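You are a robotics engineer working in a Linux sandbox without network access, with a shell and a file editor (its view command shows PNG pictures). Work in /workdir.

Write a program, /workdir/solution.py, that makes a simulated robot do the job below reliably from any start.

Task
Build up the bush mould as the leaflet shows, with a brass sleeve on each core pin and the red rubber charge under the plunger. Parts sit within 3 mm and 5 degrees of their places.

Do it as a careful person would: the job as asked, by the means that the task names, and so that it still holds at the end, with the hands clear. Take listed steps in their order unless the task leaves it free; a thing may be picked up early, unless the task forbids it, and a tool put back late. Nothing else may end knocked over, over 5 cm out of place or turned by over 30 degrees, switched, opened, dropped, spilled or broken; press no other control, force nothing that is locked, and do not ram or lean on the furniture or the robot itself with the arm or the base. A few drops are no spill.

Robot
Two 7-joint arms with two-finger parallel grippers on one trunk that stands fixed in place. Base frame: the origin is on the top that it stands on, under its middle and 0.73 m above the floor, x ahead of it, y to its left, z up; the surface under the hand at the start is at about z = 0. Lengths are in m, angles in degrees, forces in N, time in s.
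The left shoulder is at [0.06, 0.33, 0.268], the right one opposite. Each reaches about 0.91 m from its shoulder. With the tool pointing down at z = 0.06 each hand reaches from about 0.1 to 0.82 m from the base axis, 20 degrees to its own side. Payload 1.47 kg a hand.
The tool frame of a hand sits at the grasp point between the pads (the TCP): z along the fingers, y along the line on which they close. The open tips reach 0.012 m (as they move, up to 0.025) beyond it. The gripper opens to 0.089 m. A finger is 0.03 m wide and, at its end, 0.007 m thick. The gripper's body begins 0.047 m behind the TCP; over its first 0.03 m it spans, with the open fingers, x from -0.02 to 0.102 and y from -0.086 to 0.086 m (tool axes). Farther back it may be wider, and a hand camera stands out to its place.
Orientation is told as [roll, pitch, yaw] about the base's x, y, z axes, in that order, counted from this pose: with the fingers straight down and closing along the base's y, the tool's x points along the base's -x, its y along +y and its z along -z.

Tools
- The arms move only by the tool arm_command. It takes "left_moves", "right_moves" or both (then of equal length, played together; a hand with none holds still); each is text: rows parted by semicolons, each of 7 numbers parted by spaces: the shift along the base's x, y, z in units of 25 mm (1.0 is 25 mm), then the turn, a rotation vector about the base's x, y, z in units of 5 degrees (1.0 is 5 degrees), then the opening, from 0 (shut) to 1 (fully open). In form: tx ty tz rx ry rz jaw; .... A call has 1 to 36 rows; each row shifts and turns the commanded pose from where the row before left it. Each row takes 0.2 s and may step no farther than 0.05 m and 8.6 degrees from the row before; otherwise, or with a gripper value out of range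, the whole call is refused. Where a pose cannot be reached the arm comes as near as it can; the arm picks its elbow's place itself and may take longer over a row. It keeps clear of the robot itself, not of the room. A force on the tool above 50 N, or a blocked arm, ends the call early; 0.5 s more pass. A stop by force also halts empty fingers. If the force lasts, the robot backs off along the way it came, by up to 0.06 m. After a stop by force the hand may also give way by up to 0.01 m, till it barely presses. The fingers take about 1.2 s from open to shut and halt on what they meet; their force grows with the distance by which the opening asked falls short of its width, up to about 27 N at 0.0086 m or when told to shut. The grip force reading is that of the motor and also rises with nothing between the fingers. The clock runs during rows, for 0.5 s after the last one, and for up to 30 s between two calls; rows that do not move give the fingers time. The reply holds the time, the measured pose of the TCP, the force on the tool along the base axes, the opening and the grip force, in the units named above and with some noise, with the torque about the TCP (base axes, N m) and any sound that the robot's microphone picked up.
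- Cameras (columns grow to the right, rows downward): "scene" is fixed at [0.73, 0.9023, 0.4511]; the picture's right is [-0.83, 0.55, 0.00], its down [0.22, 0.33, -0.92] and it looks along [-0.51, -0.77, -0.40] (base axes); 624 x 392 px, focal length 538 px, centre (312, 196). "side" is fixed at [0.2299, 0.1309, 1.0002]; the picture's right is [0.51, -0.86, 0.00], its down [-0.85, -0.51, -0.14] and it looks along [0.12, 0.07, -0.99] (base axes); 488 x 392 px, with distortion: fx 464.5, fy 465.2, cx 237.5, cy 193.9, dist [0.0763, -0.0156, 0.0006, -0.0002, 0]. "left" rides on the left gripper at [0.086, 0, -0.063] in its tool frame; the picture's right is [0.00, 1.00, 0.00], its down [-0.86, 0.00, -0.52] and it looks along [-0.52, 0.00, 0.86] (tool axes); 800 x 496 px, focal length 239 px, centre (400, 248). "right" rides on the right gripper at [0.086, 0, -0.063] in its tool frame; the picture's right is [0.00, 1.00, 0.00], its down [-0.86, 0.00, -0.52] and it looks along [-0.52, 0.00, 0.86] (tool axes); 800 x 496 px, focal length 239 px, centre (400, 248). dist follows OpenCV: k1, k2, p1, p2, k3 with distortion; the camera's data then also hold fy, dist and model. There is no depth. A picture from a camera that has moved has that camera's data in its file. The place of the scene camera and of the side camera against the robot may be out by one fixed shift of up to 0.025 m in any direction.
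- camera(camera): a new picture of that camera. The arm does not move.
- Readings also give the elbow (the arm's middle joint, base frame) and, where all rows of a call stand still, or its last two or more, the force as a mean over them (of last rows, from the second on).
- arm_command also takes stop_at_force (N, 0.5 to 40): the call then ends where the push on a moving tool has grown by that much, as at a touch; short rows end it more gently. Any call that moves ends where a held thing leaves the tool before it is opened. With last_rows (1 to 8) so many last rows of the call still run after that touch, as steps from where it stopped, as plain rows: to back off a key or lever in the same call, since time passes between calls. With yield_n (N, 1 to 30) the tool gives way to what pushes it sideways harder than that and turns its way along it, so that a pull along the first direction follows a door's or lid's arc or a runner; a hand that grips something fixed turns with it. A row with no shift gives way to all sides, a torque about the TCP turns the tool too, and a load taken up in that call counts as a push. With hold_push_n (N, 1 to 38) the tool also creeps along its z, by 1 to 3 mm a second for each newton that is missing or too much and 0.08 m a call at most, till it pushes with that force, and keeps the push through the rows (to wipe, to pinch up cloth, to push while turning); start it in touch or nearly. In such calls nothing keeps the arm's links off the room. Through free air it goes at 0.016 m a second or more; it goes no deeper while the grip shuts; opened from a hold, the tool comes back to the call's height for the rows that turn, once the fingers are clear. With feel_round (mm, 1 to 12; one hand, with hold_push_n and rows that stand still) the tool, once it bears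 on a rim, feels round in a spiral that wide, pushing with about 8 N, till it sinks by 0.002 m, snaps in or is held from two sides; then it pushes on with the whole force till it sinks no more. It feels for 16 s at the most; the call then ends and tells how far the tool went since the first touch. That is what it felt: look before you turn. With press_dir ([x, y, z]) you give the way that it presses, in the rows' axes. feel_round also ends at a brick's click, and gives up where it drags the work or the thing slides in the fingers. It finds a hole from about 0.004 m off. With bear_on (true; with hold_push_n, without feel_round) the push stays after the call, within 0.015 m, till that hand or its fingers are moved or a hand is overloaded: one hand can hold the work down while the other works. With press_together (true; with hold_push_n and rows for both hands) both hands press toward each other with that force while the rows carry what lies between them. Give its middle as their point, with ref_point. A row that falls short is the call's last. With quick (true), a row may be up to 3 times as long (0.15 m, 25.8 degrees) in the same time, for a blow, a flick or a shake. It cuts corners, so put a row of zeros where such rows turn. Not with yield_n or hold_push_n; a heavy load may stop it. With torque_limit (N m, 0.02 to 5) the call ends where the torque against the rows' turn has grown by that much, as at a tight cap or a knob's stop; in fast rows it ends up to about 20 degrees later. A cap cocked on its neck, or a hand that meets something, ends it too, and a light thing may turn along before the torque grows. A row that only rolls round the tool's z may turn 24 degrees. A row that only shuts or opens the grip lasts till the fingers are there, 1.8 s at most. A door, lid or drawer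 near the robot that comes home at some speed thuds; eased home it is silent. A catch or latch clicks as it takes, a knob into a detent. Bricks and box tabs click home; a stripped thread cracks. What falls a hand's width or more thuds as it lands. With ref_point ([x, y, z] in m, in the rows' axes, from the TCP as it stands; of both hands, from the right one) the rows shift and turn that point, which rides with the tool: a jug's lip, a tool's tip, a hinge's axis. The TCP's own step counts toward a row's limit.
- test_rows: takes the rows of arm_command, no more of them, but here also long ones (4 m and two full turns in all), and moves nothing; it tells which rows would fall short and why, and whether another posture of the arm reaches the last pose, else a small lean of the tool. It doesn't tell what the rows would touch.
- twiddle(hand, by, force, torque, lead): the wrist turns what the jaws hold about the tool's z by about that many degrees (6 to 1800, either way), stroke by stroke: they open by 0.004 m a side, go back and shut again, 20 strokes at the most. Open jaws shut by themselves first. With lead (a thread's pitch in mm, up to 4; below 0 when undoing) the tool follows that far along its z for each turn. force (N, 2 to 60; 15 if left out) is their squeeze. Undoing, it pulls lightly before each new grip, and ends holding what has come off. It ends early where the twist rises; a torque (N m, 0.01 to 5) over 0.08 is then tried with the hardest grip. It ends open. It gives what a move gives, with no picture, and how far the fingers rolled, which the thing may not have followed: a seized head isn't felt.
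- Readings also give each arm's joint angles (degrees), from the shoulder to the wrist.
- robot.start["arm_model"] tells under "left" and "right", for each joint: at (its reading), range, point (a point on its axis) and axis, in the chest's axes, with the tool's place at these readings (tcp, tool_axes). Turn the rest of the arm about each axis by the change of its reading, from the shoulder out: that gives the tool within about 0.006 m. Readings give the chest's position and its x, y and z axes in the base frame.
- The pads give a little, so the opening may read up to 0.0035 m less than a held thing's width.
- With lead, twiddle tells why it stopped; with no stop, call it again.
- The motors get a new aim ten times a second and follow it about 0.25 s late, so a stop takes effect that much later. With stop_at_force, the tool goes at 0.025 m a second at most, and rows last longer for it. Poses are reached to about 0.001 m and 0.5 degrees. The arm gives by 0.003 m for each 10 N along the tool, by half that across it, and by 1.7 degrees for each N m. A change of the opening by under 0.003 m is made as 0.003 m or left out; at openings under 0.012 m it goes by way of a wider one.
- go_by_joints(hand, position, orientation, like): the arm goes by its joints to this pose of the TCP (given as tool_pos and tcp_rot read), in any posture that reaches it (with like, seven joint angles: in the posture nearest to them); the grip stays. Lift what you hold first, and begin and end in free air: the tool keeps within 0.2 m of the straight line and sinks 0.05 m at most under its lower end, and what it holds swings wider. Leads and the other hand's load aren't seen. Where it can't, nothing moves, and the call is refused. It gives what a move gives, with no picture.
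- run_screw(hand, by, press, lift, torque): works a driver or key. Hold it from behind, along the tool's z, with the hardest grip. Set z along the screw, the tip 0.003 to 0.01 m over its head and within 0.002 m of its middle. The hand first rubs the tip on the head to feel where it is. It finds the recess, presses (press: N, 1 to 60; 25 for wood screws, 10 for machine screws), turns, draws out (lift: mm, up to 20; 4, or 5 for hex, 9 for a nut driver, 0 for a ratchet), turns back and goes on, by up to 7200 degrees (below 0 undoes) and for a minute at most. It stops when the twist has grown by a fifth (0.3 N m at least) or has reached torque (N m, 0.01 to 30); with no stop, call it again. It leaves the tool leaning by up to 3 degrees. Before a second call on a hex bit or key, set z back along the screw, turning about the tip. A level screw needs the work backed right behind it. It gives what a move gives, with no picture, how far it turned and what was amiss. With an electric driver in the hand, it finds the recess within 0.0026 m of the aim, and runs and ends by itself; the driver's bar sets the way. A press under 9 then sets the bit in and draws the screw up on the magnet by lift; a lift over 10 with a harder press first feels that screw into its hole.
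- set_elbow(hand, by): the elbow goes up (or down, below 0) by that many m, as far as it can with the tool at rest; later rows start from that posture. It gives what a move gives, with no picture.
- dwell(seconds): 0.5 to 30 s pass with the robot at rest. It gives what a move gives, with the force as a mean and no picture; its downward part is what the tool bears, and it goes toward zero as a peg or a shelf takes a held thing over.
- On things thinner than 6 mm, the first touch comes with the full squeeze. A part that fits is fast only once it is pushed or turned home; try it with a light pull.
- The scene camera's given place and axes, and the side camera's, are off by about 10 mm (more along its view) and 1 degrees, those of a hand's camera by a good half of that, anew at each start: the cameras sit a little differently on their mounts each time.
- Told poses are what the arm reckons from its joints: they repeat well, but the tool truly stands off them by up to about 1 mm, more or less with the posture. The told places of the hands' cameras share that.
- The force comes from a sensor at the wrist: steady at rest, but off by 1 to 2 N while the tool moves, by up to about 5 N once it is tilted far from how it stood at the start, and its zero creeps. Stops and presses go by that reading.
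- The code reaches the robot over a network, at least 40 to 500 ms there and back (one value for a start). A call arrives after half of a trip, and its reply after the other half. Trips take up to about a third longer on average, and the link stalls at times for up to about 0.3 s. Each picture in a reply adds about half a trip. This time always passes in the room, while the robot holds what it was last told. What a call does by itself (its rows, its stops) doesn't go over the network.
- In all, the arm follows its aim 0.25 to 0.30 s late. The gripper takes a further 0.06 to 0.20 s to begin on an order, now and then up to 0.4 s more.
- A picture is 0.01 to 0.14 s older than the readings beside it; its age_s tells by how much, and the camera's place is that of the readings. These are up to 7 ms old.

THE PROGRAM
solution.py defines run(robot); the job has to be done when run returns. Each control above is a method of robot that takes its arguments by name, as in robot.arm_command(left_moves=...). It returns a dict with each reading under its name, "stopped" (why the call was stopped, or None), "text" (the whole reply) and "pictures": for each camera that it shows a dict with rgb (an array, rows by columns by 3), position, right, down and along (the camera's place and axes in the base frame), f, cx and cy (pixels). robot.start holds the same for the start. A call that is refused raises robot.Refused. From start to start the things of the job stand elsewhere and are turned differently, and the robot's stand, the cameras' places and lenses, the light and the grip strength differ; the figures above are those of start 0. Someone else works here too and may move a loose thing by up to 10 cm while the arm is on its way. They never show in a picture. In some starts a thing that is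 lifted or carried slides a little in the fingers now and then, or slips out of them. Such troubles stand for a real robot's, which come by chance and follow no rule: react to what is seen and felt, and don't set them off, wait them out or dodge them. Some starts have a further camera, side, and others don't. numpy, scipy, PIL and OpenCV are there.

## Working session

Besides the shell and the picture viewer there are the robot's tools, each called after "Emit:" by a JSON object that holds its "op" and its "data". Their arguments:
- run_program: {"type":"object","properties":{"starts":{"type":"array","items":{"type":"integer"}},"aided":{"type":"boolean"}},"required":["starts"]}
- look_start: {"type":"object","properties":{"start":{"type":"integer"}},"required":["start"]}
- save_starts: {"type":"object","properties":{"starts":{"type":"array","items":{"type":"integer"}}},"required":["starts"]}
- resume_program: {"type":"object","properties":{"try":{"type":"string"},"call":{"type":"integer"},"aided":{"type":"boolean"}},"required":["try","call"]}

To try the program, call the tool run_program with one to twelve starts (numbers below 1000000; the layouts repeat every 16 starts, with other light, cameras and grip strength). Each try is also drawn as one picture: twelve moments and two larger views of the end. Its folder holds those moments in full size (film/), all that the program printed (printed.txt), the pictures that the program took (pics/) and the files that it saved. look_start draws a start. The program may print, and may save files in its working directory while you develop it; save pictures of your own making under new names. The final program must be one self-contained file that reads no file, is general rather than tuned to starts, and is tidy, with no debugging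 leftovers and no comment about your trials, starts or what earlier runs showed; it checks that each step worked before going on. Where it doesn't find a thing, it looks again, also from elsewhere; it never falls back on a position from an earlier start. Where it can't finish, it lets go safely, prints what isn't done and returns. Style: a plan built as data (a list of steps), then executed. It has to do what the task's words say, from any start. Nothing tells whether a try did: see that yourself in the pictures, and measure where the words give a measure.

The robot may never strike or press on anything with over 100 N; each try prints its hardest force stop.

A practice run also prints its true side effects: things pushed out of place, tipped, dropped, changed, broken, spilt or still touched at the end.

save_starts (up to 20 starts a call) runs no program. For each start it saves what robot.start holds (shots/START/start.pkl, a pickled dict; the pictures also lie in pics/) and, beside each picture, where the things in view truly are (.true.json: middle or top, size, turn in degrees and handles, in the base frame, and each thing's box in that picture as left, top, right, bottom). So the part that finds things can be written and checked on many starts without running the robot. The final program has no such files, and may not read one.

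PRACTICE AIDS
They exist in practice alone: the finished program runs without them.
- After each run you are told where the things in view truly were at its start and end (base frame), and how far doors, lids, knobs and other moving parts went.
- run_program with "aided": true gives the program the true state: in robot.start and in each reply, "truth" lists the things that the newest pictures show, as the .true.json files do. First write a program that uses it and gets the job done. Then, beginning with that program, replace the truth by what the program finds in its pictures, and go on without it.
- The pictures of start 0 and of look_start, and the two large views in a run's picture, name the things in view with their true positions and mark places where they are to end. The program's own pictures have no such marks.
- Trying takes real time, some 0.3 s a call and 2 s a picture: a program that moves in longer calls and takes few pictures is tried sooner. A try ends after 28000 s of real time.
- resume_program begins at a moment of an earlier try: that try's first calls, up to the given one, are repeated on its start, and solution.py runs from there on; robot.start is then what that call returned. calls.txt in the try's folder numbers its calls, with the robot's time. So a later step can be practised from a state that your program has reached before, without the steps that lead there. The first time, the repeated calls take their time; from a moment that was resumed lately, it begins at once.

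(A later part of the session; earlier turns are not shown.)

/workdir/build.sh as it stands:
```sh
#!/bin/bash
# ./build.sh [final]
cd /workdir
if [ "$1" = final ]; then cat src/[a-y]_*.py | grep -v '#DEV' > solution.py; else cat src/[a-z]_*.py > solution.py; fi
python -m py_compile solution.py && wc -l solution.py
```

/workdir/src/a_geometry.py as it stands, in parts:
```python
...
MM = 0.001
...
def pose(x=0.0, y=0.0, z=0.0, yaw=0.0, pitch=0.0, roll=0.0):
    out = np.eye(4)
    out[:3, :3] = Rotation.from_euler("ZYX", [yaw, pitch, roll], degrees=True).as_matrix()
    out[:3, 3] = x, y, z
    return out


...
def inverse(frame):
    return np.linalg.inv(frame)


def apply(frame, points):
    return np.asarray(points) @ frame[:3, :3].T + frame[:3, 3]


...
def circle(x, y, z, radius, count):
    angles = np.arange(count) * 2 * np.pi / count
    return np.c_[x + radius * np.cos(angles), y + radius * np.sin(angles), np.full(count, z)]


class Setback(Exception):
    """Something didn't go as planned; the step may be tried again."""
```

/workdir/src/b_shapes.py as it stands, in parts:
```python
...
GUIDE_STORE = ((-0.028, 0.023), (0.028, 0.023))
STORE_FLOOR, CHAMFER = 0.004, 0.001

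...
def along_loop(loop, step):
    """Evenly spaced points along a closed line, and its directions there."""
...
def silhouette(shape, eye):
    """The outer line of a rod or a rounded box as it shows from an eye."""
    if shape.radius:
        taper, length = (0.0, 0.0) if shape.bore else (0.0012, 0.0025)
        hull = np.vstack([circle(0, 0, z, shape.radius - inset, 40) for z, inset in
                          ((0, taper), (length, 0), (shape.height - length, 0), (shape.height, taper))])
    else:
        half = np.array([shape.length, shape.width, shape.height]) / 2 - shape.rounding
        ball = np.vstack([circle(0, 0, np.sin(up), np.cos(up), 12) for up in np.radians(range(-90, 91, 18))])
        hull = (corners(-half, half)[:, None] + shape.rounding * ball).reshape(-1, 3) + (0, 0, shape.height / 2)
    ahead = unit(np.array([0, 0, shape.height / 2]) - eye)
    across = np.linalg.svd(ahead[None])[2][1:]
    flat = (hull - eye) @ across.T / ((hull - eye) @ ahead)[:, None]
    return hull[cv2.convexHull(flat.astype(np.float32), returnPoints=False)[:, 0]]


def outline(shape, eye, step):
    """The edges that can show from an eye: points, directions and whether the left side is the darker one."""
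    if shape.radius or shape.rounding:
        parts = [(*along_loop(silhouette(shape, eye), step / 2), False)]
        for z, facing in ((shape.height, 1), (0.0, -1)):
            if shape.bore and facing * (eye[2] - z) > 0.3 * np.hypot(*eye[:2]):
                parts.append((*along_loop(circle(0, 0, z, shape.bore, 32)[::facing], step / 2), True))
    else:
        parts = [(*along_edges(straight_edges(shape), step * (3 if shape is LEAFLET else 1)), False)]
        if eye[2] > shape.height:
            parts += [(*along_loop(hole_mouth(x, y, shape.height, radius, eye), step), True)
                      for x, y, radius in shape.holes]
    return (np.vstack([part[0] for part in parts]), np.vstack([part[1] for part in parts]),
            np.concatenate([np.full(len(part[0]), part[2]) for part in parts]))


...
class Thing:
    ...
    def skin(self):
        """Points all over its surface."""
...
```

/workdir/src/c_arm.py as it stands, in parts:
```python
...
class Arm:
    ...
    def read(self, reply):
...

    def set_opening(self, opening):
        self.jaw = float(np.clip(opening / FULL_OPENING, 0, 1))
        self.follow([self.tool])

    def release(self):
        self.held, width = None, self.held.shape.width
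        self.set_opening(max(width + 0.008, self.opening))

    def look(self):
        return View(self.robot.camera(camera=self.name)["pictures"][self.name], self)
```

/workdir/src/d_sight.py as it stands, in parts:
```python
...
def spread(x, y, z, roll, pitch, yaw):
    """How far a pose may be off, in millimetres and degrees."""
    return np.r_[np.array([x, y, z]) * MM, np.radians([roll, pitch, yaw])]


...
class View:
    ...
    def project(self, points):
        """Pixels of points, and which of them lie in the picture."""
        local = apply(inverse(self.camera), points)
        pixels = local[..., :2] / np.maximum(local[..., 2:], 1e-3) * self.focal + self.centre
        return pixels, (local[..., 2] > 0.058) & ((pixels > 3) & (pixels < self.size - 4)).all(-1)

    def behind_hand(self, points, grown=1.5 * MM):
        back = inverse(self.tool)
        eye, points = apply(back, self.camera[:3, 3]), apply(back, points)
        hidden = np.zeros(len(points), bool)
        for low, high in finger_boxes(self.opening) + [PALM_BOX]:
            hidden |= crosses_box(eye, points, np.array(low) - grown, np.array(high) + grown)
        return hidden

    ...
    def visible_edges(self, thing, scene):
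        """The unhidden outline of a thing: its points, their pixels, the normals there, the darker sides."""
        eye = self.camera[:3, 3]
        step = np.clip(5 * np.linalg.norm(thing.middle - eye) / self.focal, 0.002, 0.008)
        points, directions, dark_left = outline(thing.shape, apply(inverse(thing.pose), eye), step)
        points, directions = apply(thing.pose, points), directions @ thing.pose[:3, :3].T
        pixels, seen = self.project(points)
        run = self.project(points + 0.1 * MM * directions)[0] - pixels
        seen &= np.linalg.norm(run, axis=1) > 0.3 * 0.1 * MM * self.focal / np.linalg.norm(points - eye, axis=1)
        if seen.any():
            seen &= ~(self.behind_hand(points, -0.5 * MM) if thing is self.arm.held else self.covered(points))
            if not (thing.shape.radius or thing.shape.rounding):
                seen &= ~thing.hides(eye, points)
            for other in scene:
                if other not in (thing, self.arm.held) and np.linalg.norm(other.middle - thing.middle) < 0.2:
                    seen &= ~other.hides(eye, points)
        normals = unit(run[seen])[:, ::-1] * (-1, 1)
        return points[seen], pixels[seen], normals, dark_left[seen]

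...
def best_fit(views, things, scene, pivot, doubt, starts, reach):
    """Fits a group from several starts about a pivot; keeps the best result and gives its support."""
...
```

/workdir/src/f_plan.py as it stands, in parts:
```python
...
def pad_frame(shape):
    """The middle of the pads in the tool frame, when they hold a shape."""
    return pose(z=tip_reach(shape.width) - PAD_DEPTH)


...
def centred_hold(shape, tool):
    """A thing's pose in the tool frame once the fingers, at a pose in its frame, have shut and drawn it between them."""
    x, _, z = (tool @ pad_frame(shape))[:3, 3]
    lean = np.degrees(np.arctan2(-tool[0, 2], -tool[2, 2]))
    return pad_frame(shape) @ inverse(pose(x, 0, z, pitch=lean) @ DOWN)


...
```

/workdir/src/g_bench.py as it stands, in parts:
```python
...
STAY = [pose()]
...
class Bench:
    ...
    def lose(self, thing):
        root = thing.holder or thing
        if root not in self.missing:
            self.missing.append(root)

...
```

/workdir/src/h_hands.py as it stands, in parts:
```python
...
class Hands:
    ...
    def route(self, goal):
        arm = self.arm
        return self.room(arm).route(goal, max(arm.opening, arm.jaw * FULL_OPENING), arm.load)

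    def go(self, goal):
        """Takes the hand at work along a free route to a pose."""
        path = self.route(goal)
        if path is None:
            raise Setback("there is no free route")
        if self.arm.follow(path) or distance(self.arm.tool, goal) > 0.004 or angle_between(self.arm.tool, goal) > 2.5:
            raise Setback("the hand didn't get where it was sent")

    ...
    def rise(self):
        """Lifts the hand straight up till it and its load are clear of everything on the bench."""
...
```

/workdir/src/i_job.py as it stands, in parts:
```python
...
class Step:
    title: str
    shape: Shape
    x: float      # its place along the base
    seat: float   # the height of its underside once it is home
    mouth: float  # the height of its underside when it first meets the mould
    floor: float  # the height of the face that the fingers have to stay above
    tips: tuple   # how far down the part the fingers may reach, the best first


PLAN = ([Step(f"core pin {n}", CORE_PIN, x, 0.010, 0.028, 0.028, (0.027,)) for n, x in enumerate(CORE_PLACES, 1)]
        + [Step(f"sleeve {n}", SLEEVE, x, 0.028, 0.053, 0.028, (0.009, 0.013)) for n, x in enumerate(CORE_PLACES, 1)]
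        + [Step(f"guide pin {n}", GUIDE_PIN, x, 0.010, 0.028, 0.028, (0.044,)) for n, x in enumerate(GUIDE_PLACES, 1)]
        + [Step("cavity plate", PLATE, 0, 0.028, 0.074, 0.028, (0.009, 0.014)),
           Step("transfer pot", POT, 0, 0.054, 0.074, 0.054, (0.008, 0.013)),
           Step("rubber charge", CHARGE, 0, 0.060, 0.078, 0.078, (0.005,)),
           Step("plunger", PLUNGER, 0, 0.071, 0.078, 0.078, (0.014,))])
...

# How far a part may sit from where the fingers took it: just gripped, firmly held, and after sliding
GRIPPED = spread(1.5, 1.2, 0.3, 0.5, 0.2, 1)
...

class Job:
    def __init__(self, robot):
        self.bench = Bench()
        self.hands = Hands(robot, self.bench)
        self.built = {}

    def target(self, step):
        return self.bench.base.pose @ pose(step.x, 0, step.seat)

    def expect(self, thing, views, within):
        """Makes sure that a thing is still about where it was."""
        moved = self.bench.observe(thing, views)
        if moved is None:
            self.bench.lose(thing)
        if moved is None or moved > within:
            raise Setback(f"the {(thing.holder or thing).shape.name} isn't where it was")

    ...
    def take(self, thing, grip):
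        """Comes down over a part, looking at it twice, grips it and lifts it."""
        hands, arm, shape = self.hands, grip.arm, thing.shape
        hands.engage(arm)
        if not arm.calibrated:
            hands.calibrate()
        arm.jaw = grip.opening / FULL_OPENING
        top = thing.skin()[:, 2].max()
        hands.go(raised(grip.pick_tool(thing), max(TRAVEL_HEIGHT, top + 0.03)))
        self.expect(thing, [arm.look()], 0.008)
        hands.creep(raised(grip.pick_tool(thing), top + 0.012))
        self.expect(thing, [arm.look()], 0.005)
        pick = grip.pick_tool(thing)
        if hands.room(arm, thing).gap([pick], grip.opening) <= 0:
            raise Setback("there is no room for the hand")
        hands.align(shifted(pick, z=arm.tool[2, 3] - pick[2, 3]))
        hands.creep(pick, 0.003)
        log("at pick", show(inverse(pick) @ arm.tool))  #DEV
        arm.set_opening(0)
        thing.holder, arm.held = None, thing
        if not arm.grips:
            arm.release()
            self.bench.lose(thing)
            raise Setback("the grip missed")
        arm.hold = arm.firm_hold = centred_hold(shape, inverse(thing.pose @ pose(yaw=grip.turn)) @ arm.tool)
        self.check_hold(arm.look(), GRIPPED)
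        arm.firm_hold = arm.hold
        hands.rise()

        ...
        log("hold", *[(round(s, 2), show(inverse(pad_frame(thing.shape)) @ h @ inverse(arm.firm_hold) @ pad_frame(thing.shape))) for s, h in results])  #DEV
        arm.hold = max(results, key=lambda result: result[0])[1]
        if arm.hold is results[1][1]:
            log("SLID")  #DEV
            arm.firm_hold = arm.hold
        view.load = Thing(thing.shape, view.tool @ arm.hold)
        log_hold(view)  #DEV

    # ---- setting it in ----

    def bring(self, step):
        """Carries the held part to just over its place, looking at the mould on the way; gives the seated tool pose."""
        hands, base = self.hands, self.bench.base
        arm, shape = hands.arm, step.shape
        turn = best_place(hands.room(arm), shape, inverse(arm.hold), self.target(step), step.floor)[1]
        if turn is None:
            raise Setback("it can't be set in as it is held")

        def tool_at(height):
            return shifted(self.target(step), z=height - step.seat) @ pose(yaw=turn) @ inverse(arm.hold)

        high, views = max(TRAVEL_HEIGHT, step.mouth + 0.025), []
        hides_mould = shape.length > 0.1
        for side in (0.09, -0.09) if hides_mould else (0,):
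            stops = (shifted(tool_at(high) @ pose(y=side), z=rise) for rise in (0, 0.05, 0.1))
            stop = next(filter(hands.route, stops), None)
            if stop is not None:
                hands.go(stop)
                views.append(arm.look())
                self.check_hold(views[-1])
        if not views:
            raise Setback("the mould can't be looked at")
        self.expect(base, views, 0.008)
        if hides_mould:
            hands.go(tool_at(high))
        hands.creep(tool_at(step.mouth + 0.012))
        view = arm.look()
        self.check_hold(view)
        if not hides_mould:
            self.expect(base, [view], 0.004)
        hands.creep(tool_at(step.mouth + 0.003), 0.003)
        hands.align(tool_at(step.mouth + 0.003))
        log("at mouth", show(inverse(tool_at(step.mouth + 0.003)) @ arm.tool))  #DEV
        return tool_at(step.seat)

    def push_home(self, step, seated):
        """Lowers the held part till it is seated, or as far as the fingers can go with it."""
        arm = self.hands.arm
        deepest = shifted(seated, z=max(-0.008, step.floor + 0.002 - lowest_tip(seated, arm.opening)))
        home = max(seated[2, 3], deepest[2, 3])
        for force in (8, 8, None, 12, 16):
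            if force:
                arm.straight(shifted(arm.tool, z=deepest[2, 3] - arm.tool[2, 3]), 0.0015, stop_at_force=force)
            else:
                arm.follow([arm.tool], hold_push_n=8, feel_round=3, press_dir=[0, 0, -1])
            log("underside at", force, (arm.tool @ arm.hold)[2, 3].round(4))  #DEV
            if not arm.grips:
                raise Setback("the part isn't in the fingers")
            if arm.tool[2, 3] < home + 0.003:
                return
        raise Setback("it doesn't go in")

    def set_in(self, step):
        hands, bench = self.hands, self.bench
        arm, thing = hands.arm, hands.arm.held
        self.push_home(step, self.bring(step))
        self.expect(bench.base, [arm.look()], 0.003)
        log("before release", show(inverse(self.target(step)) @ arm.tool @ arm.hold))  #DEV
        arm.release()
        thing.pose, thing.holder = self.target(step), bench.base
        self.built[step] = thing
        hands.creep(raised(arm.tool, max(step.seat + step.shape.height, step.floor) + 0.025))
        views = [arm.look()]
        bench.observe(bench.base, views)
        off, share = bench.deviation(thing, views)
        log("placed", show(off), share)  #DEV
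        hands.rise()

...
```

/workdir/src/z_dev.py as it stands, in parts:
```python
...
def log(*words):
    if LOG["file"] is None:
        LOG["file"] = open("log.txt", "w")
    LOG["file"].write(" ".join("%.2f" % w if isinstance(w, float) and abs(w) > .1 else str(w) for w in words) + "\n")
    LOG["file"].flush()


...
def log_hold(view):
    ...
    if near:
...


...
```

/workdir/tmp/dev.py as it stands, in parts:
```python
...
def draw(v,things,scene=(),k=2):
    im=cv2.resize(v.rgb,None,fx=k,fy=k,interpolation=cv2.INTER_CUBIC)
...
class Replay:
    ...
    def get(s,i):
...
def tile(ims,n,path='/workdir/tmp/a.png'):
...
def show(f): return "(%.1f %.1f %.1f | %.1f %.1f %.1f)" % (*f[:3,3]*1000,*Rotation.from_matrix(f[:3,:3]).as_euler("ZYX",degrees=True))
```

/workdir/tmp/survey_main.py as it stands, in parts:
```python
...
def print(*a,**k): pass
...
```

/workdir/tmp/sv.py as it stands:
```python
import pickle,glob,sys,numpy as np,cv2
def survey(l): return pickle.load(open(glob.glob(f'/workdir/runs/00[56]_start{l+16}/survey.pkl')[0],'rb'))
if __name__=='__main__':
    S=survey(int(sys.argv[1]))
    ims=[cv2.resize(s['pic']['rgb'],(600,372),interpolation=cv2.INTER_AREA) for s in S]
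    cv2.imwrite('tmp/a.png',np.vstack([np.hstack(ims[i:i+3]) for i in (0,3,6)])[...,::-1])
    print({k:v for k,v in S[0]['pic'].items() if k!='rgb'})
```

View /workdir/tmp/a.png

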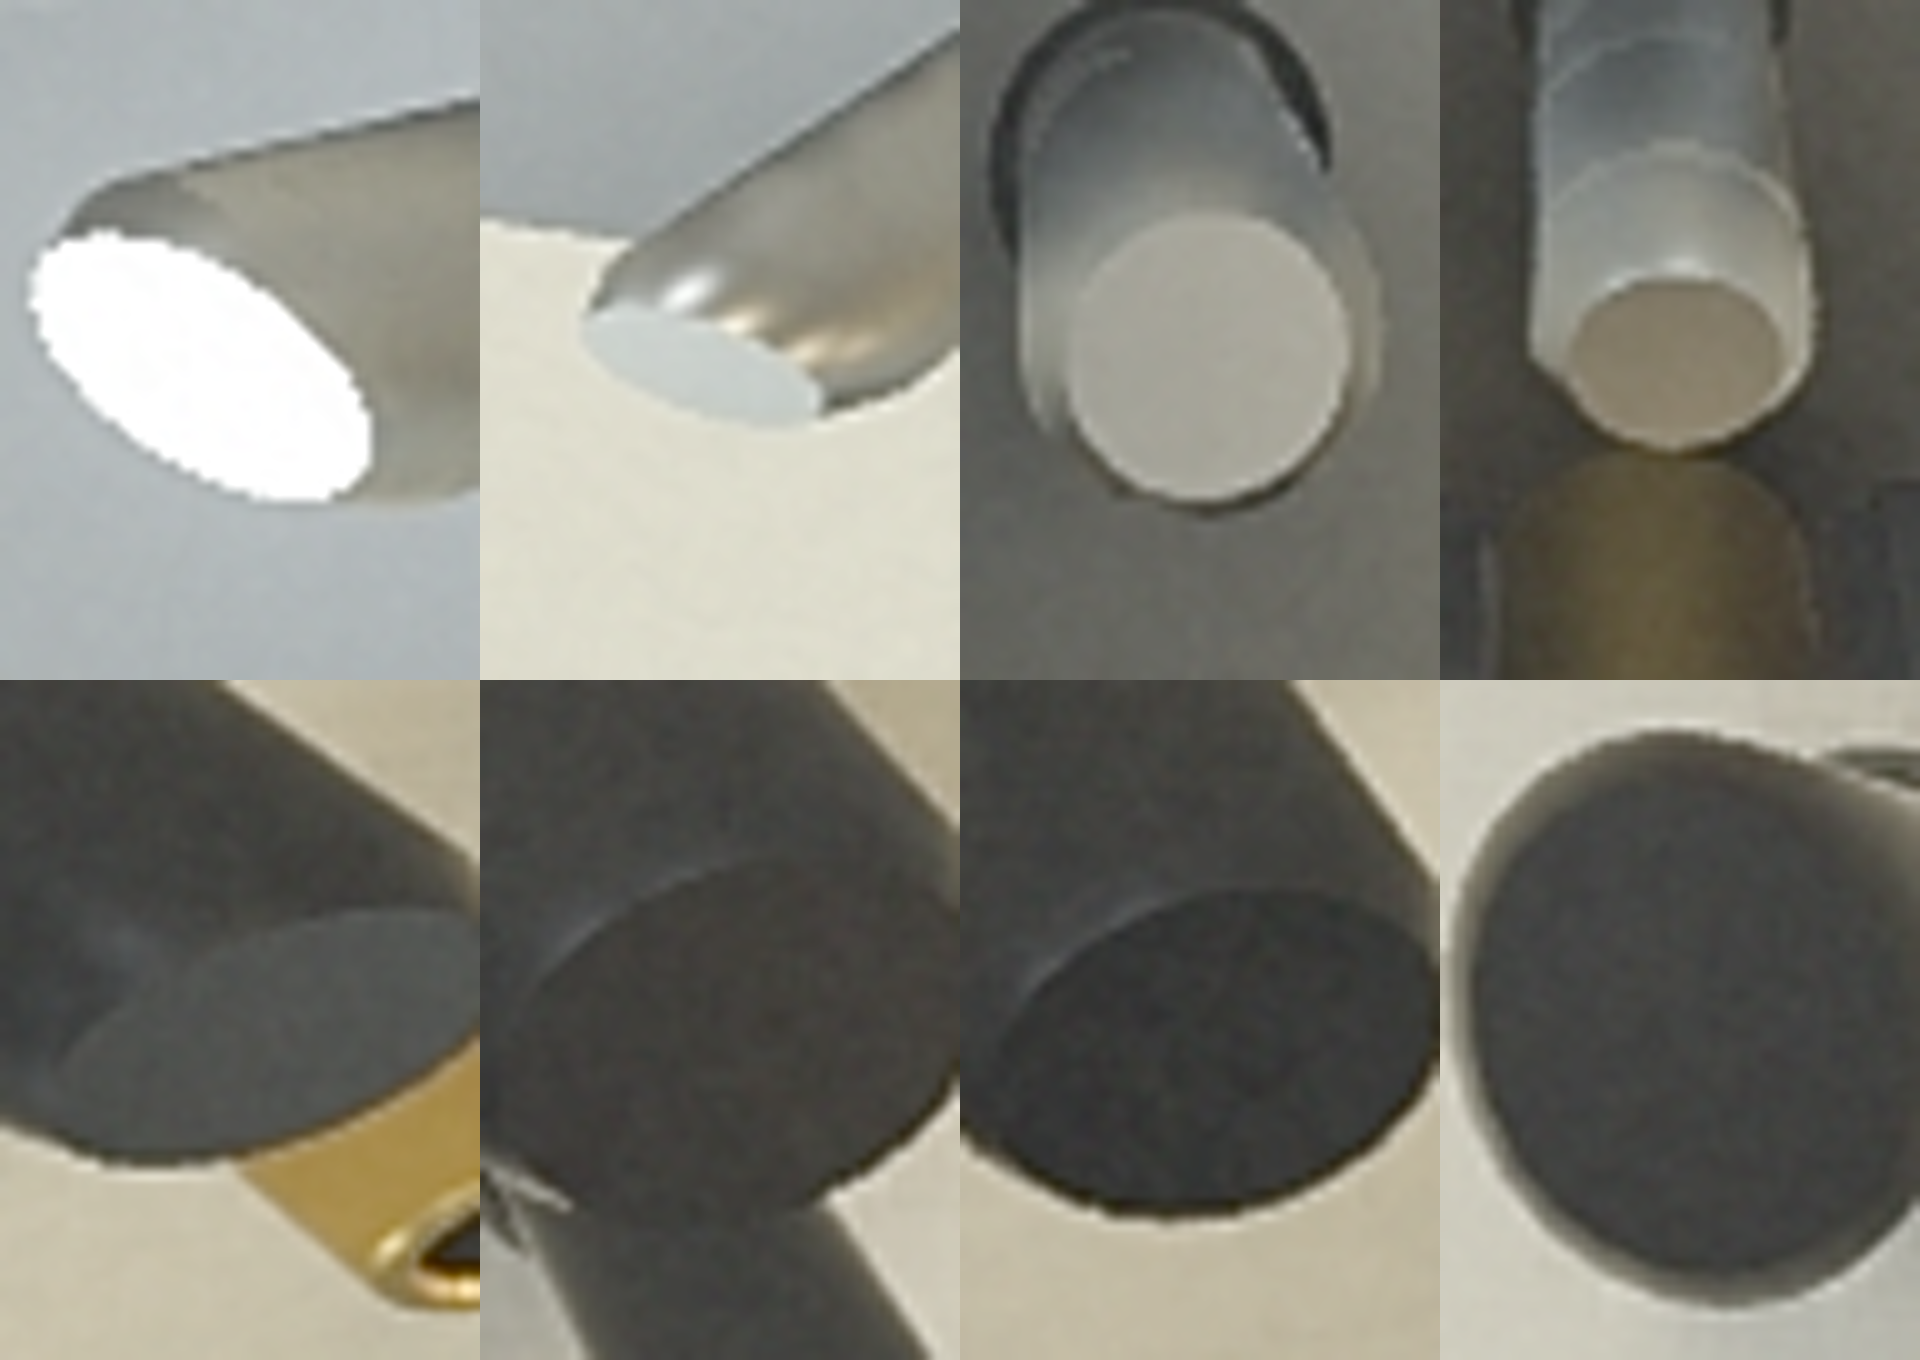

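```bash
cd /workdir; python - <<'E'
p='/workdir/src/b_shapes.py'; s=open(p).read()
s=s.replace("STORE_FLOOR, CHAMFER = 0.004, 0.001","STORE_FLOOR, CHAMFER, TAPER = 0.004, 0.001, 0.0012")
s=s.replace("else (0.0012, 0.0025)","else (TAPER, 0.0025)")
s=s.replace('''            if shape.bore and facing * (eye[2] - z) > 0.3 * np.hypot(*eye[:2]):
                parts.append((*along_loop(circle(0, 0, z, shape.bore, 32)[::facing], step / 2), True))
''','''            if shape.radius and facing * (eye[2] - z) > 0.3 * np.hypot(*eye[:2]):
                end = circle(0, 0, z, shape.bore or shape.radius - TAPER, 32)[::facing]
                parts.append((*along_loop(end, step / 2), bool(shape.bore)))
''')
open(p,'w').write(s)
p='/workdir/src/d_sight.py'; s=open(p).read()
s=s.replace("self.behind_hand(points, -0.5 * MM)","self.behind_hand(points, 0.5 * MM)")
open(p,'w').write(s)
E
cat > tmp/t23.py <<'E'
exec(open('/workdir/tmp/dev.py').read())
import collections
FIRM = spread(0.4, 0.8, 0.4, 0.5, 0.5, 0.7)
LOOSE = spread(4, 0.8, 4, 0.7, 8, 0.7)
SLIDES = [pose(x, 0, z, pitch=pitch) for x, z, pitch in
          ((0, 0, 0), (0, 0, 0.004), (0, 0, 0.008), (0, 0, -0.004), (0.005, 0, 0), (-0.005, 0, 0), (0, 0, 10), (0, 0, -10))]
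data=[]
for run in ('009_start8','009_start3','009_start1','009_start5'):
    R=Replay(run); prev=None;n=0
    for i,m in enumerate(R.meta):
        h=[n_ for n_,p,ho,hd in m['scene'] if hd]
        if h and (m['firm'] is m['hold']) and (i==0 or not any(hd for *_,hd in R.meta[i-1]['scene'])): anchor=m['firm'];n=0
        elif h:
            n+=1
            if n<=2:
                v,sc,held=R.get(i); data.append((run,i,v,held,anchor))
if __name__=='__main__':
  res=collections.defaultdict(list)
  for run,i,v,held,anchor in data:
    P=pad_frame(held.shape)
    for name,sl in (('none',pose()),('z3',pose(z=.003)),('x3',pose(.003)),('p5',pose(pitch=5))):
        prior=P@inverse(sl)@inverse(P)@anchor; out=[]
        for lim,st in ((FIRM,STAY),(LOOSE,SLIDES)):
            held.pose=v.tool@prior
            sh=best_fit([v],[held],(),v.tool@P,lim,st,4.0)
            e=inverse(v.tool@anchor)@held.pose
            out+= [sh,e[0,3]*1000,e[2,3]*1000,np.degrees(np.arctan2(e[0,2],e[2,2]))]
        res[held.shape.name,name].append(out)
  for k,a in res.items():
    a=np.array(a); d=a[:,4]-a[:,0]
    print('%-13s %-4s n%d tight s%.2f x%.1f/%.1f z%.1f/%.1f | loose s%.2f x%.1f/%.1f z%.1f/%.1f p%.1f/%.1f | diff %.2f %.2f %.2f'%(*k,len(a),a[:,0].mean(),a[:,1].mean(),a[:,1].std(),a[:,2].mean(),a[:,2].std(),a[:,4].mean(),a[:,5].mean(),a[:,5].std(),a[:,6].mean(),a[:,6].std(),a[:,7].mean(),a[:,7].std(),d.min(),np.median(d),d.max()))
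E
time python tmp/t23.py
```

```text
core pin      none n24 tight s0.56 x0.0/0.0 z0.0/0.0 | loose s0.75 x0.7/2.8 z0.8/0.9 p-0.3/3.9 | diff -0.00 0.16 0.50
core pin      z3   n24 tight s0.41 x-0.2/0.2 z2.9/0.1 | loose s0.75 x-0.5/2.0 z1.8/0.8 p-0.7/2.8 | diff 0.01 0.39 0.52
core pin      x3   n24 tight s0.43 x3.0/0.1 z0.1/0.2 | loose s0.75 x0.5/2.7 z0.6/0.8 p0.2/3.2 | diff 0.03 0.37 0.49
core pin      p5   n24 tight s0.46 x3.1/0.1 z0.2/0.1 | loose s0.75 x0.9/3.2 z0.7/1.0 p-0.5/3.8 | diff 0.05 0.35 0.53
brass sleeve  none n24 tight s0.59 x-0.0/0.1 z-0.0/0.1 | loose s0.73 x-0.3/1.2 z0.6/0.9 p0.0/1.1 | diff -0.01 0.12 0.35
brass sleeve  z3   n24 tight s0.34 x-0.2/0.2 z2.9/0.1 | loose s0.74 x-0.9/1.0 z1.4/1.2 p-0.5/1.3 | diff 0.10 0.47 0.61
brass sleeve  x3   n24 tight s0.37 x2.9/0.1 z0.0/0.2 | loose s0.73 x-0.1/1.1 z0.5/0.6 p0.1/0.9 | diff 0.07 0.40 0.63
brass sleeve  p5   n24 tight s0.48 x1.5/0.1 z0.0/0.1 | loose s0.73 x-0.2/1.1 z0.6/1.1 p-0.1/1.2 | diff 0.10 0.25 0.36
guide pin     none n16 tight s0.66 x0.0/0.2 z0.1/0.3 | loose s0.78 x0.0/2.3 z0.6/1.6 p-0.1/1.6 | diff 0.02 0.10 0.42
guide pin     z3   n16 tight s0.40 x0.0/0.1 z3.0/0.1 | loose s0.78 x-0.3/2.2 z1.2/1.4 p-0.6/1.7 | diff 0.18 0.39 0.47
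guide pin     x3   n16 tight s0.47 x2.9/0.1 z-0.1/0.2 | loose s0.78 x0.3/2.5 z0.1/1.3 p0.2/1.9 | diff 0.02 0.38 0.52
guide pin     p5   n16 tight s0.50 x4.6/0.1 z0.2/0.1 | loose s0.78 x1.3/2.5 z-0.0/1.4 p-0.6/2.1 | diff 0.01 0.31 0.47
cavity plate  none n8 tight s0.66 x0.1/0.5 z0.7/0.3 | loose s0.74 x-0.1/0.7 z0.4/1.7 p0.1/0.1 | diff -0.00 0.02 0.44
cavity plate  z3   n8 tight s0.61 x-0.3/0.5 z1.8/0.6 | loose s0.74 x-0.1/0.7 z0.5/1.7 p0.1/0.1 | diff 0.02 0.06 0.42
cavity plate  x3   n8 tight s0.39 x2.8/0.1 z0.1/0.2 | loose s0.74 x-0.1/0.7 z0.4/1.7 p0.1/0.1 | diff 0.30 0.33 0.54
cavity plate  p5   n8 tight s0.27 x1.5/0.4 z0.0/0.1 | loose s0.74 x-0.1/0.7 z0.4/1.7 p0.1/0.1 | diff 0.35 0.47 0.58
transfer pot  none n8 tight s0.82 x0.5/0.5 z0.3/0.3 | loose s0.83 x0.5/0.5 z0.4/0.3 p-0.1/0.1 | diff 0.00 0.01 0.03
transfer pot  z3   n8 tight s0.56 x0.2/0.9 z2.2/0.3 | loose s0.83 x0.5/0.5 z0.4/0.4 p-0.1/0.1 | diff 0.13 0.31 0.33
transfer pot  x3   n8 tight s0.59 x2.8/0.3 z-0.2/0.6 | loose s0.80 x1.0/1.4 z0.3/0.3 p-0.0/0.2 | diff 0.00 0.27 0.30
transfer pot  p5   n8 tight s0.31 x1.5/0.2 z0.1/0.0 | loose s0.83 x0.5/0.5 z0.4/0.3 p-0.1/0.1 | diff 0.44 0.48 0.71
real	0m47.667s
user	0m44.873s
sys	0m0.475s
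```

```bash
cd /workdir; cat > tmp/t24.py <<'E'
__name__='x'
exec(open('/workdir/tmp/t23.py').read())
ims=[];res=collections.defaultdict(list)
LOOSE=spread(3,1,3,0.7,4,0.7)
for run,i,v,held,anchor in data:
    P=pad_frame(held.shape); s=held.shape
    key=np.array([(0,0,0),(0,0,s.height)]) if s.radius else np.array([(x*s.length/2,0,s.height) for x in (-.6,0,.6)])
    held.pose=v.tool@anchor; s0=best_fit([v],[held],(),v.tool@P,FIRM,STAY,4.0); a=held.pose; pa=v.project(apply(a,key))[0]
    s1=best_fit([v],[held],(),v.tool@P,LOOSE,STAY,4.0); p1=v.project(apply(held.pose,key))[0]
    held.pose=a
    s2=best_fit([v],[held],(),v.tool@P,LOOSE,SLIDES,4.0); p2=v.project(apply(held.pose,key))[0]
    d=(p2-pa)[:,1]
    res[s.name].append('%.0f,%.0f(%.0f,%.0f)%+.2f'%(*(p1-pa)[[0,-1],1],d[0],d[-1],s2-s1))
    if np.abs(d).max()>3.5:
        im=draw(v,[held],(),3); c=(v.project(held.middle)[0]*3).astype(int); ims.append(im[c[1]-170:c[1]+170,c[0]-120:c[0]+120])
for k,r in res.items(): print(k,' '.join(r))
tile(ims[:24],8)
E
time python tmp/t24.py
```

```text
core pin -0,0(-0,0)+0.00 0,-0(0,0)+0.00 -0,0(-0,0)+0.00 -2,0(-2,0)+0.00 -1,1(-1,1)+0.00 -2,1(-2,1)+0.00 2,3(2,3)+0.00 2,3(2,3)+0.00 2,4(2,4)+0.00 2,5(2,5)+0.00 2,5(2,5)+0.00 3,5(3,5)+0.00 -1,1(9,0)+0.02 -2,1(10,0)+0.09 -0,1(-0,1)+0.00 -0,1(11,0)+0.01 -0,1(-0,1)+0.00 -0,1(-0,1)+0.00 0,1(0,1)+0.00 1,2(0,2)+0.01 1,2(1,2)+0.00 0,2(0,2)+0.00 0,2(0,2)+0.00 0,2(0,2)+0.00
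brass sleeve -0,-0(-0,-0)+0.00 -0,-0(-0,-0)+0.00 -1,-1(-1,-1)+0.00 -1,-1(-1,-1)+0.00 -1,-0(-1,-0)+0.00 -1,-1(-1,-1)+0.02 3,3(3,3)+0.00 3,3(3,3)+0.00 2,3(2,3)+0.00 2,3(2,3)+0.00 2,3(2,3)+0.00 2,3(2,3)+0.00 -0,0(-0,0)+0.00 -0,0(-0,0)+0.00 -1,0(-1,0)+0.00 -0,1(-0,1)+0.00 1,2(1,2)+0.00 2,2(2,2)+0.00 -0,-0(-0,-0)+0.00 -0,-0(-0,-0)+0.00 -0,0(-0,0)+0.00 0,0(0,0)+0.00 0,1(0,1)+0.00 1,1(1,1)+0.00
guide pin -1,-0(-1,-0)+0.00 -1,-0(-1,-0)+0.00 -2,-0(-2,-0)+0.00 2,-0(5,-0)+0.00 0,1(0,1)+0.00 0,2(0,2)+0.00 1,3(1,3)+0.00 3,4(4,4)+0.02 -0,-1(-0,-1)+0.00 -1,-1(-1,-1)+0.00 -3,1(-2,1)+0.02 2,1(-1,1)+0.00 0,1(0,1)+0.00 0,1(0,1)+0.00 -0,1(-0,1)+0.00 -1,1(-0,-0)+0.01
cavity plate 0,0(0,0)+0.00 -0,0(-0,0)+0.00 0,0(0,0)+0.00 0,0(0,0)+0.00 0,0(0,0)+0.00 -3,-7(-3,-7)+0.00 -1,0(-1,0)+0.00 -1,0(-1,0)+0.00
transfer pot -0,0(-0,0)+0.00 -0,0(-0,0)+0.00 0,0(0,0)+0.00 0,0(0,0)+0.00 0,0(0,0)+0.00 0,0(0,0)+0.00 0,0(0,-0)+0.00 0,0(0,0)+0.00
real	0m15.767s
user	0m14.054s
sys	0m0.545s
```

View /workdir/tmp/a.png

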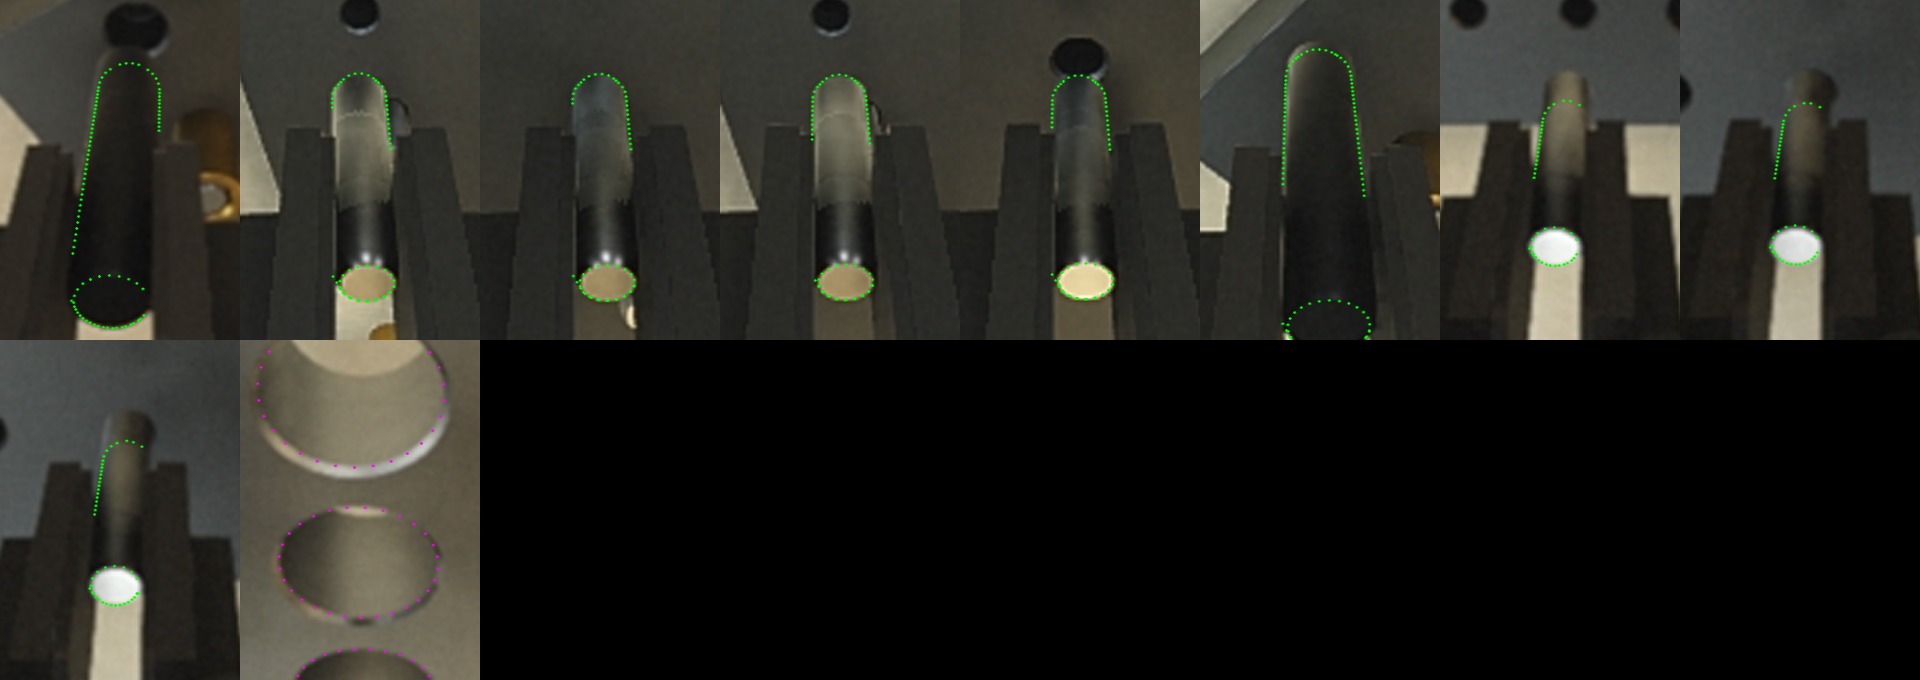

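```bash
cd /workdir; python - <<'E'
p='/workdir/src/i_job.py'; s=open(p).read()
a=s.index("# How far a part may sit"); b=s.index("class Job")
s=s[:a]+'''# How far a part may sit from where the fingers took it: when firmly held, and after sliding
FIRM = spread(0.4, 1, 0.4, 0.5, 0.5, 0.7)
LOOSE = spread(3, 1, 3, 0.7, 4, 0.7)
SLIDES = [pose(x, 0, z, pitch=pitch) for x, z, pitch in
          ((0, 0, 0.004), (0, 0, 0.008), (0, 0, -0.004), (0.005, 0, 0), (-0.005, 0, 0), (0, 0, 10), (0, 0, -10))]


'''+s[b:]
a=s.index("        arm.set_opening(0)\n"); b=s.index("    # ---- setting it in")
s=s[:a]+'''        view = arm.look()
        self.expect(thing, [view], 0.003)
        if thing.holder:
            best_fit([view], [thing], self.bench.scene, thing.pose, spread(1, 1, 0.1, 0.1, 0.1, 0.01), STAY, 3.0)
        arm.set_opening(0)
        thing.holder, arm.held = None, thing
        arm.hold = arm.firm_hold = centred_hold(shape, inverse(thing.pose @ pose(yaw=grip.turn)) @ arm.tool)
        if not arm.grips:
            arm.release()
            self.bench.lose(thing)
            raise Setback("the grip missed")
        hands.rise()
        self.check_hold(arm.look())

    def check_hold(self, view):
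        """Measures how the part sits in the fingers, and whether it has slid."""
        arm = self.hands.arm
        thing, pivot = arm.held, view.tool @ pad_frame(arm.held.shape)
        if not arm.grips:
            raise Setback("the part isn't in the fingers")
        fits = []
        for doubt, starts in ((FIRM, STAY), (LOOSE, STAY), (LOOSE, SLIDES)):
            thing.pose = view.tool @ arm.firm_hold
            fits.append((best_fit([view], [thing], (), pivot, doubt, starts, 4.0), thing.pose))
        firm, loose = fits[0], fits[2] if fits[2][0] > fits[1][0] + 0.15 else fits[1]
        points = Thing(thing.shape, pose()).skin()
        pixels, seen = view.project(apply(firm[1], points))
        shift = np.linalg.norm(view.project(apply(loose[1], points))[0] - pixels, axis=1)[seen].mean()
        slid = shift > 3 and loose[0] > firm[0] + 0.15
        log("hold", "SLID" if slid else "", "px %.1f" % shift, *[(round(s, 2), show(inverse(pivot) @ f @ inverse(view.tool @ arm.firm_hold) @ pivot)) for s, f in (firm, loose)])  #DEV
        arm.hold = inverse(view.tool) @ (loose if slid else firm)[1]
        if slid:
            arm.firm_hold = arm.hold
        view.load = Thing(thing.shape, view.tool @ arm.hold)
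        log_hold(view)  #DEV

'''+s[b:]
s=s.replace("hides_mould = shape.length > 0.1\n        for side in (0.09, -0.09) if hides_mould","for side in (0.09, -0.09) if step.hides_mould").replace("if hides_mould:","if step.hides_mould:").replace("if not hides_mould:","if not step.hides_mould:")
s=s.replace('''the best first


PLAN''','''the best first

    @property
    def hides_mould(self):
        """Whether the part is so large that the camera can't see the mould past it."""
        return self.shape.length > 0.1


PLAN''')
s=s.replace('''        self.expect(bench.base, [arm.look()], 0.003)
''','''        if not step.hides_mould:
            self.expect(bench.base, [arm.look()], 0.003)
''')
open(p,'w').write(s)
p='/workdir/src/h_hands.py'; s=open(p).read()
s=s.replace('''        path = self.route(goal)
        if path is None:''','''        self.rise()
        self.arm.lift_elbow()
        path = self.route(goal)
        if path is None:''')
open(p,'w').write(s)
p='/workdir/src/c_arm.py'; s=open(p).read()
s=s.replace('''    def set_opening(self''','''    def lift_elbow(self):
        """Brings the elbow back up if it has swung aside."""
        if abs(self.angles[2]) > 25:
            log("elbow")  #DEV
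            self.read(self.robot.set_elbow(hand=self.name, by=0.1))

    def set_opening(self''')
open(p,'w').write(s)
E
./build.sh
```

```text
1597 solution.py
```

Emit:
{"op": "run_program", "data": {"starts": [9,7,12,13], "aided": true}}

```text
start 9: the program ran to its end; ended at 719 s after 353 calls; force stops 0; side effects: none; picture: runs/010_start9/film.png
truly, at the start (base frame, m): mould base middle [0.494, 0.26, 0.014], turned -141.0 degrees; core pin middle [0.361, 0.172, 0.026], turned 105.0 degrees; core pin middle [0.32, 0.161, 0.026], turned 105.0 degrees; core pin middle [0.28, 0.15, 0.026], turned 105.0 degrees; guide pin middle [0.359, 0.124, 0.036], turned 105.0 degrees; guide pin middle [0.305, 0.109, 0.036], turned 105.0 degrees; brass sleeve middle [0.436, 0.33, 0.013], turned -2.0 degrees; brass sleeve middle [0.33, 0.292, 0.013], turned 159.0 degrees; brass sleeve middle [0.176, 0.037, 0.013], turned -18.0 degrees; cavity plate middle [0.539, 0.514, 0.013], turned 129.0 degrees; transfer pot middle [0.587, 0.211, 0.012], turned 43.0 degrees; rubber charge middle [0.195, 0.305, 0.006], turned 55.0 degrees; mould plunger middle [0.392, 0.451, 0.014], turned 122.0 degrees; mould leaflet middle [0.595, -0.017, 0.133], turned -135.0 degrees; pin block middle [0.326, 0.139, 0.009], turned -165.0 degrees
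truly, at the end (base frame, m): mould base middle [0.494, 0.26, 0.014], turned -141.0 degrees; core pin middle [0.468, 0.239, 0.032], turned 162.0 degrees; core pin middle [0.494, 0.26, 0.032], turned 140.0 degrees; core pin middle [0.521, 0.281, 0.032], turned 160.0 degrees; guide pin middle [0.44, 0.217, 0.042], turned 146.0 degrees; guide pin middle [0.547, 0.303, 0.042], turned 156.0 degrees; brass sleeve middle [0.468, 0.239, 0.041], turned 36.0 degrees; brass sleeve middle [0.494, 0.26, 0.041], turned -148.0 degrees; brass sleeve middle [0.521, 0.281, 0.041], turned 107.0 degrees; cavity plate middle [0.494, 0.26, 0.041], turned -141.0 degrees; transfer pot middle [0.493, 0.261, 0.066], turned 39.0 degrees; rubber charge middle [0.494, 0.262, 0.065], turned 39.0 degrees; mould plunger middle [0.493, 0.261, 0.084], turned -141.0 degrees
guide pin 2: the hand was stopped on its way up
cavity plate: the hand was stopped on its way up
cavity plate: the hand was stopped on its way up

start 7: the program ran to its end; ended at 681 s after 299 calls; force stops 0; side effects: none; picture: runs/010_start7/film.png
truly, at the start (base frame, m): mould base middle [0.509, -0.027, 0.014], turned 99.0 degrees; core pin middle [0.407, -0.044, 0.026], turned 93.0 degrees; core pin middle [0.365, -0.046, 0.026], turned 93.0 degrees; core pin middle [0.323, -0.048, 0.026], turned 93.0 degrees; guide pin middle [0.396, -0.09, 0.036], turned 93.0 degrees; guide pin middle [0.34, -0.093, 0.036], turned 93.0 degrees; brass sleeve middle [0.633, -0.1, 0.013], turned 68.0 degrees; brass sleeve middle [0.328, 0.083, 0.013], turned -50.0 degrees; brass sleeve middle [0.429, 0.115, 0.013], turned 17.0 degrees; cavity plate middle [0.73, 0.028, 0.013], turned -174.0 degrees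; transfer pot middle [0.771, -0.065, 0.012], turned 179.0 degrees; rubber charge middle [0.582, 0.237, 0.006], turned -157.0 degrees; mould plunger middle [0.665, 0.13, 0.014], turned 30.0 degrees; pin block middle [0.366, -0.069, 0.009], turned -177.0 degrees; mould leaflet middle [0.64, -0.27, 0.133], turned 178.0 degrees
truly, at the end (base frame, m): mould base middle [0.508, -0.027, 0.014], turned 99.0 degrees; core pin middle [0.513, -0.061, 0.032], turned 129.0 degrees; core pin middle [0.508, -0.027, 0.032], turned 89.0 degrees; core pin middle [0.502, 0.006, 0.032], turned 93.0 degrees; guide pin middle [0.518, -0.096, 0.042], turned 94.0 degrees; guide pin middle [0.497, 0.041, 0.042], turned 81.0 degrees; brass sleeve middle [0.513, -0.061, 0.041], turned 17.0 degrees; brass sleeve middle [0.502, 0.006, 0.041], turned -87.0 degrees; brass sleeve middle [0.507, -0.028, 0.041], turned -34.0 degrees; cavity plate middle [0.507, -0.027, 0.041], turned 99.0 degrees; transfer pot middle [0.507, -0.028, 0.066], turned 99.0 degrees; rubber charge middle [0.506, -0.03, 0.065], turned 98.0 degrees; mould plunger middle [0.507, -0.029, 0.084], turned -81.0 degrees

start 12: the program ran to its end; ended at 629 s after 327 calls; force stops 0; side effects: none; picture: runs/010_start12/film.png
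truly, at the start (base frame, m): mould base middle [0.469, 0.18, 0.014], turned 143.0 degrees; core pin middle [0.3, 0.041, 0.026], turned 156.0 degrees; core pin middle [0.283, 0.003, 0.026], turned 156.0 degrees; core pin middle [0.265, -0.036, 0.026], turned 156.0 degrees; guide pin middle [0.336, 0.009, 0.036], turned 156.0 degrees; guide pin middle [0.313, -0.042, 0.036], turned 156.0 degrees; brass sleeve middle [0.135, 0.187, 0.013], turned -1.0 degrees; brass sleeve middle [0.366, 0.244, 0.013], turned 149.0 degrees; brass sleeve middle [0.341, 0.216, 0.013], turned 130.0 degrees; cavity plate middle [0.509, 0.379, 0.013], turned -109.0 degrees; transfer pot middle [0.613, 0.296, 0.012], turned -151.0 degrees; rubber charge middle [0.187, 0.306, 0.006], turned -33.0 degrees; mould plunger middle [0.257, 0.166, 0.014], turned -33.0 degrees; pin block middle [0.304, -0.007, 0.009], turned -114.0 degrees; mould leaflet middle [0.609, 0.001, 0.133], turned -136.0 degrees; rubber puck middle [0.548, 0.513, 0.006], turned 135.0 degrees
truly, at the end (base frame, m): mould base middle [0.469, 0.18, 0.014], turned 143.0 degrees; core pin middle [0.496, 0.16, 0.032], turned 177.0 degrees; core pin middle [0.469, 0.181, 0.032], turned -156.0 degrees; core pin middle [0.441, 0.201, 0.032], turned -167.0 degrees; guide pin middle [0.524, 0.14, 0.042], turned -171.0 degrees; guide pin middle [0.414, 0.222, 0.042], turned -168.0 degrees; brass sleeve middle [0.442, 0.201, 0.041], turned 30.0 degrees; brass sleeve middle [0.496, 0.16, 0.041], turned 0.0 degrees; brass sleeve middle [0.469, 0.181, 0.041], turned 109.0 degrees; cavity plate middle [0.469, 0.181, 0.041], turned 143.0 degrees; transfer pot middle [0.47, 0.181, 0.066], turned 143.0 degrees; rubber charge middle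 [0.47, 0.181, 0.065], turned -36.0 degrees; mould plunger middle [0.47, 0.181, 0.084], turned -37.0 degrees
sleeve 1: the hand was stopped on its way up

start 13: the program ran to its end; ended at 721 s after 320 calls; force stops 0; side effects: none; picture: runs/010_start13/film.png
truly, at the start (base frame, m): mould base middle [0.554, -0.016, 0.014], turned -31.0 degrees; core pin middle [0.398, 0.074, 0.026], turned 95.0 degrees; core pin middle [0.356, 0.07, 0.026], turned 95.0 degrees; core pin middle [0.315, 0.066, 0.026], turned 95.0 degrees; guide pin middle [0.389, 0.027, 0.036], turned 95.0 degrees; guide pin middle [0.333, 0.021, 0.036], turned 95.0 degrees; brass sleeve middle [0.356, -0.035, 0.013], turned -144.0 degrees; brass sleeve middle [0.56, 0.157, 0.013], turned 16.0 degrees; brass sleeve middle [0.444, 0.169, 0.013], turned -159.0 degrees; cavity plate middle [0.607, 0.25, 0.013], turned 19.0 degrees; transfer pot middle [0.771, -0.017, 0.012], turned -19.0 degrees; rubber charge middle [0.425, 0.225, 0.006], turned 29.0 degrees; mould plunger middle [0.808, 0.194, 0.014], turned -95.0 degrees; pin block middle [0.359, 0.047, 0.009], turned -175.0 degrees; mould leaflet middle [0.636, -0.238, 0.133], turned -179.0 degrees
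truly, at the end (base frame, m): mould base middle [0.554, -0.016, 0.014], turned -31.0 degrees; core pin middle [0.583, -0.034, 0.032], turned 138.0 degrees; core pin middle [0.554, -0.016, 0.032], turned 106.0 degrees; core pin middle [0.525, 0.001, 0.032], turned 101.0 degrees; guide pin middle [0.612, -0.052, 0.042], turned 115.0 degrees; guide pin middle [0.494, 0.019, 0.042], turned 115.0 degrees; brass sleeve middle [0.554, -0.017, 0.041], turned -113.0 degrees; brass sleeve middle [0.584, -0.034, 0.041], turned 36.0 degrees; brass sleeve middle [0.525, 0.001, 0.041], turned -157.0 degrees; cavity plate middle [0.553, -0.016, 0.041], turned -31.0 degrees; transfer pot middle [0.552, -0.016, 0.066], turned -31.0 degrees; rubber charge middle [0.552, -0.018, 0.065], turned -31.0 degrees; mould plunger middle [0.551, -0.016, 0.084], turned -31.0 degrees
sleeve 1: the hand was stopped on its way up
```

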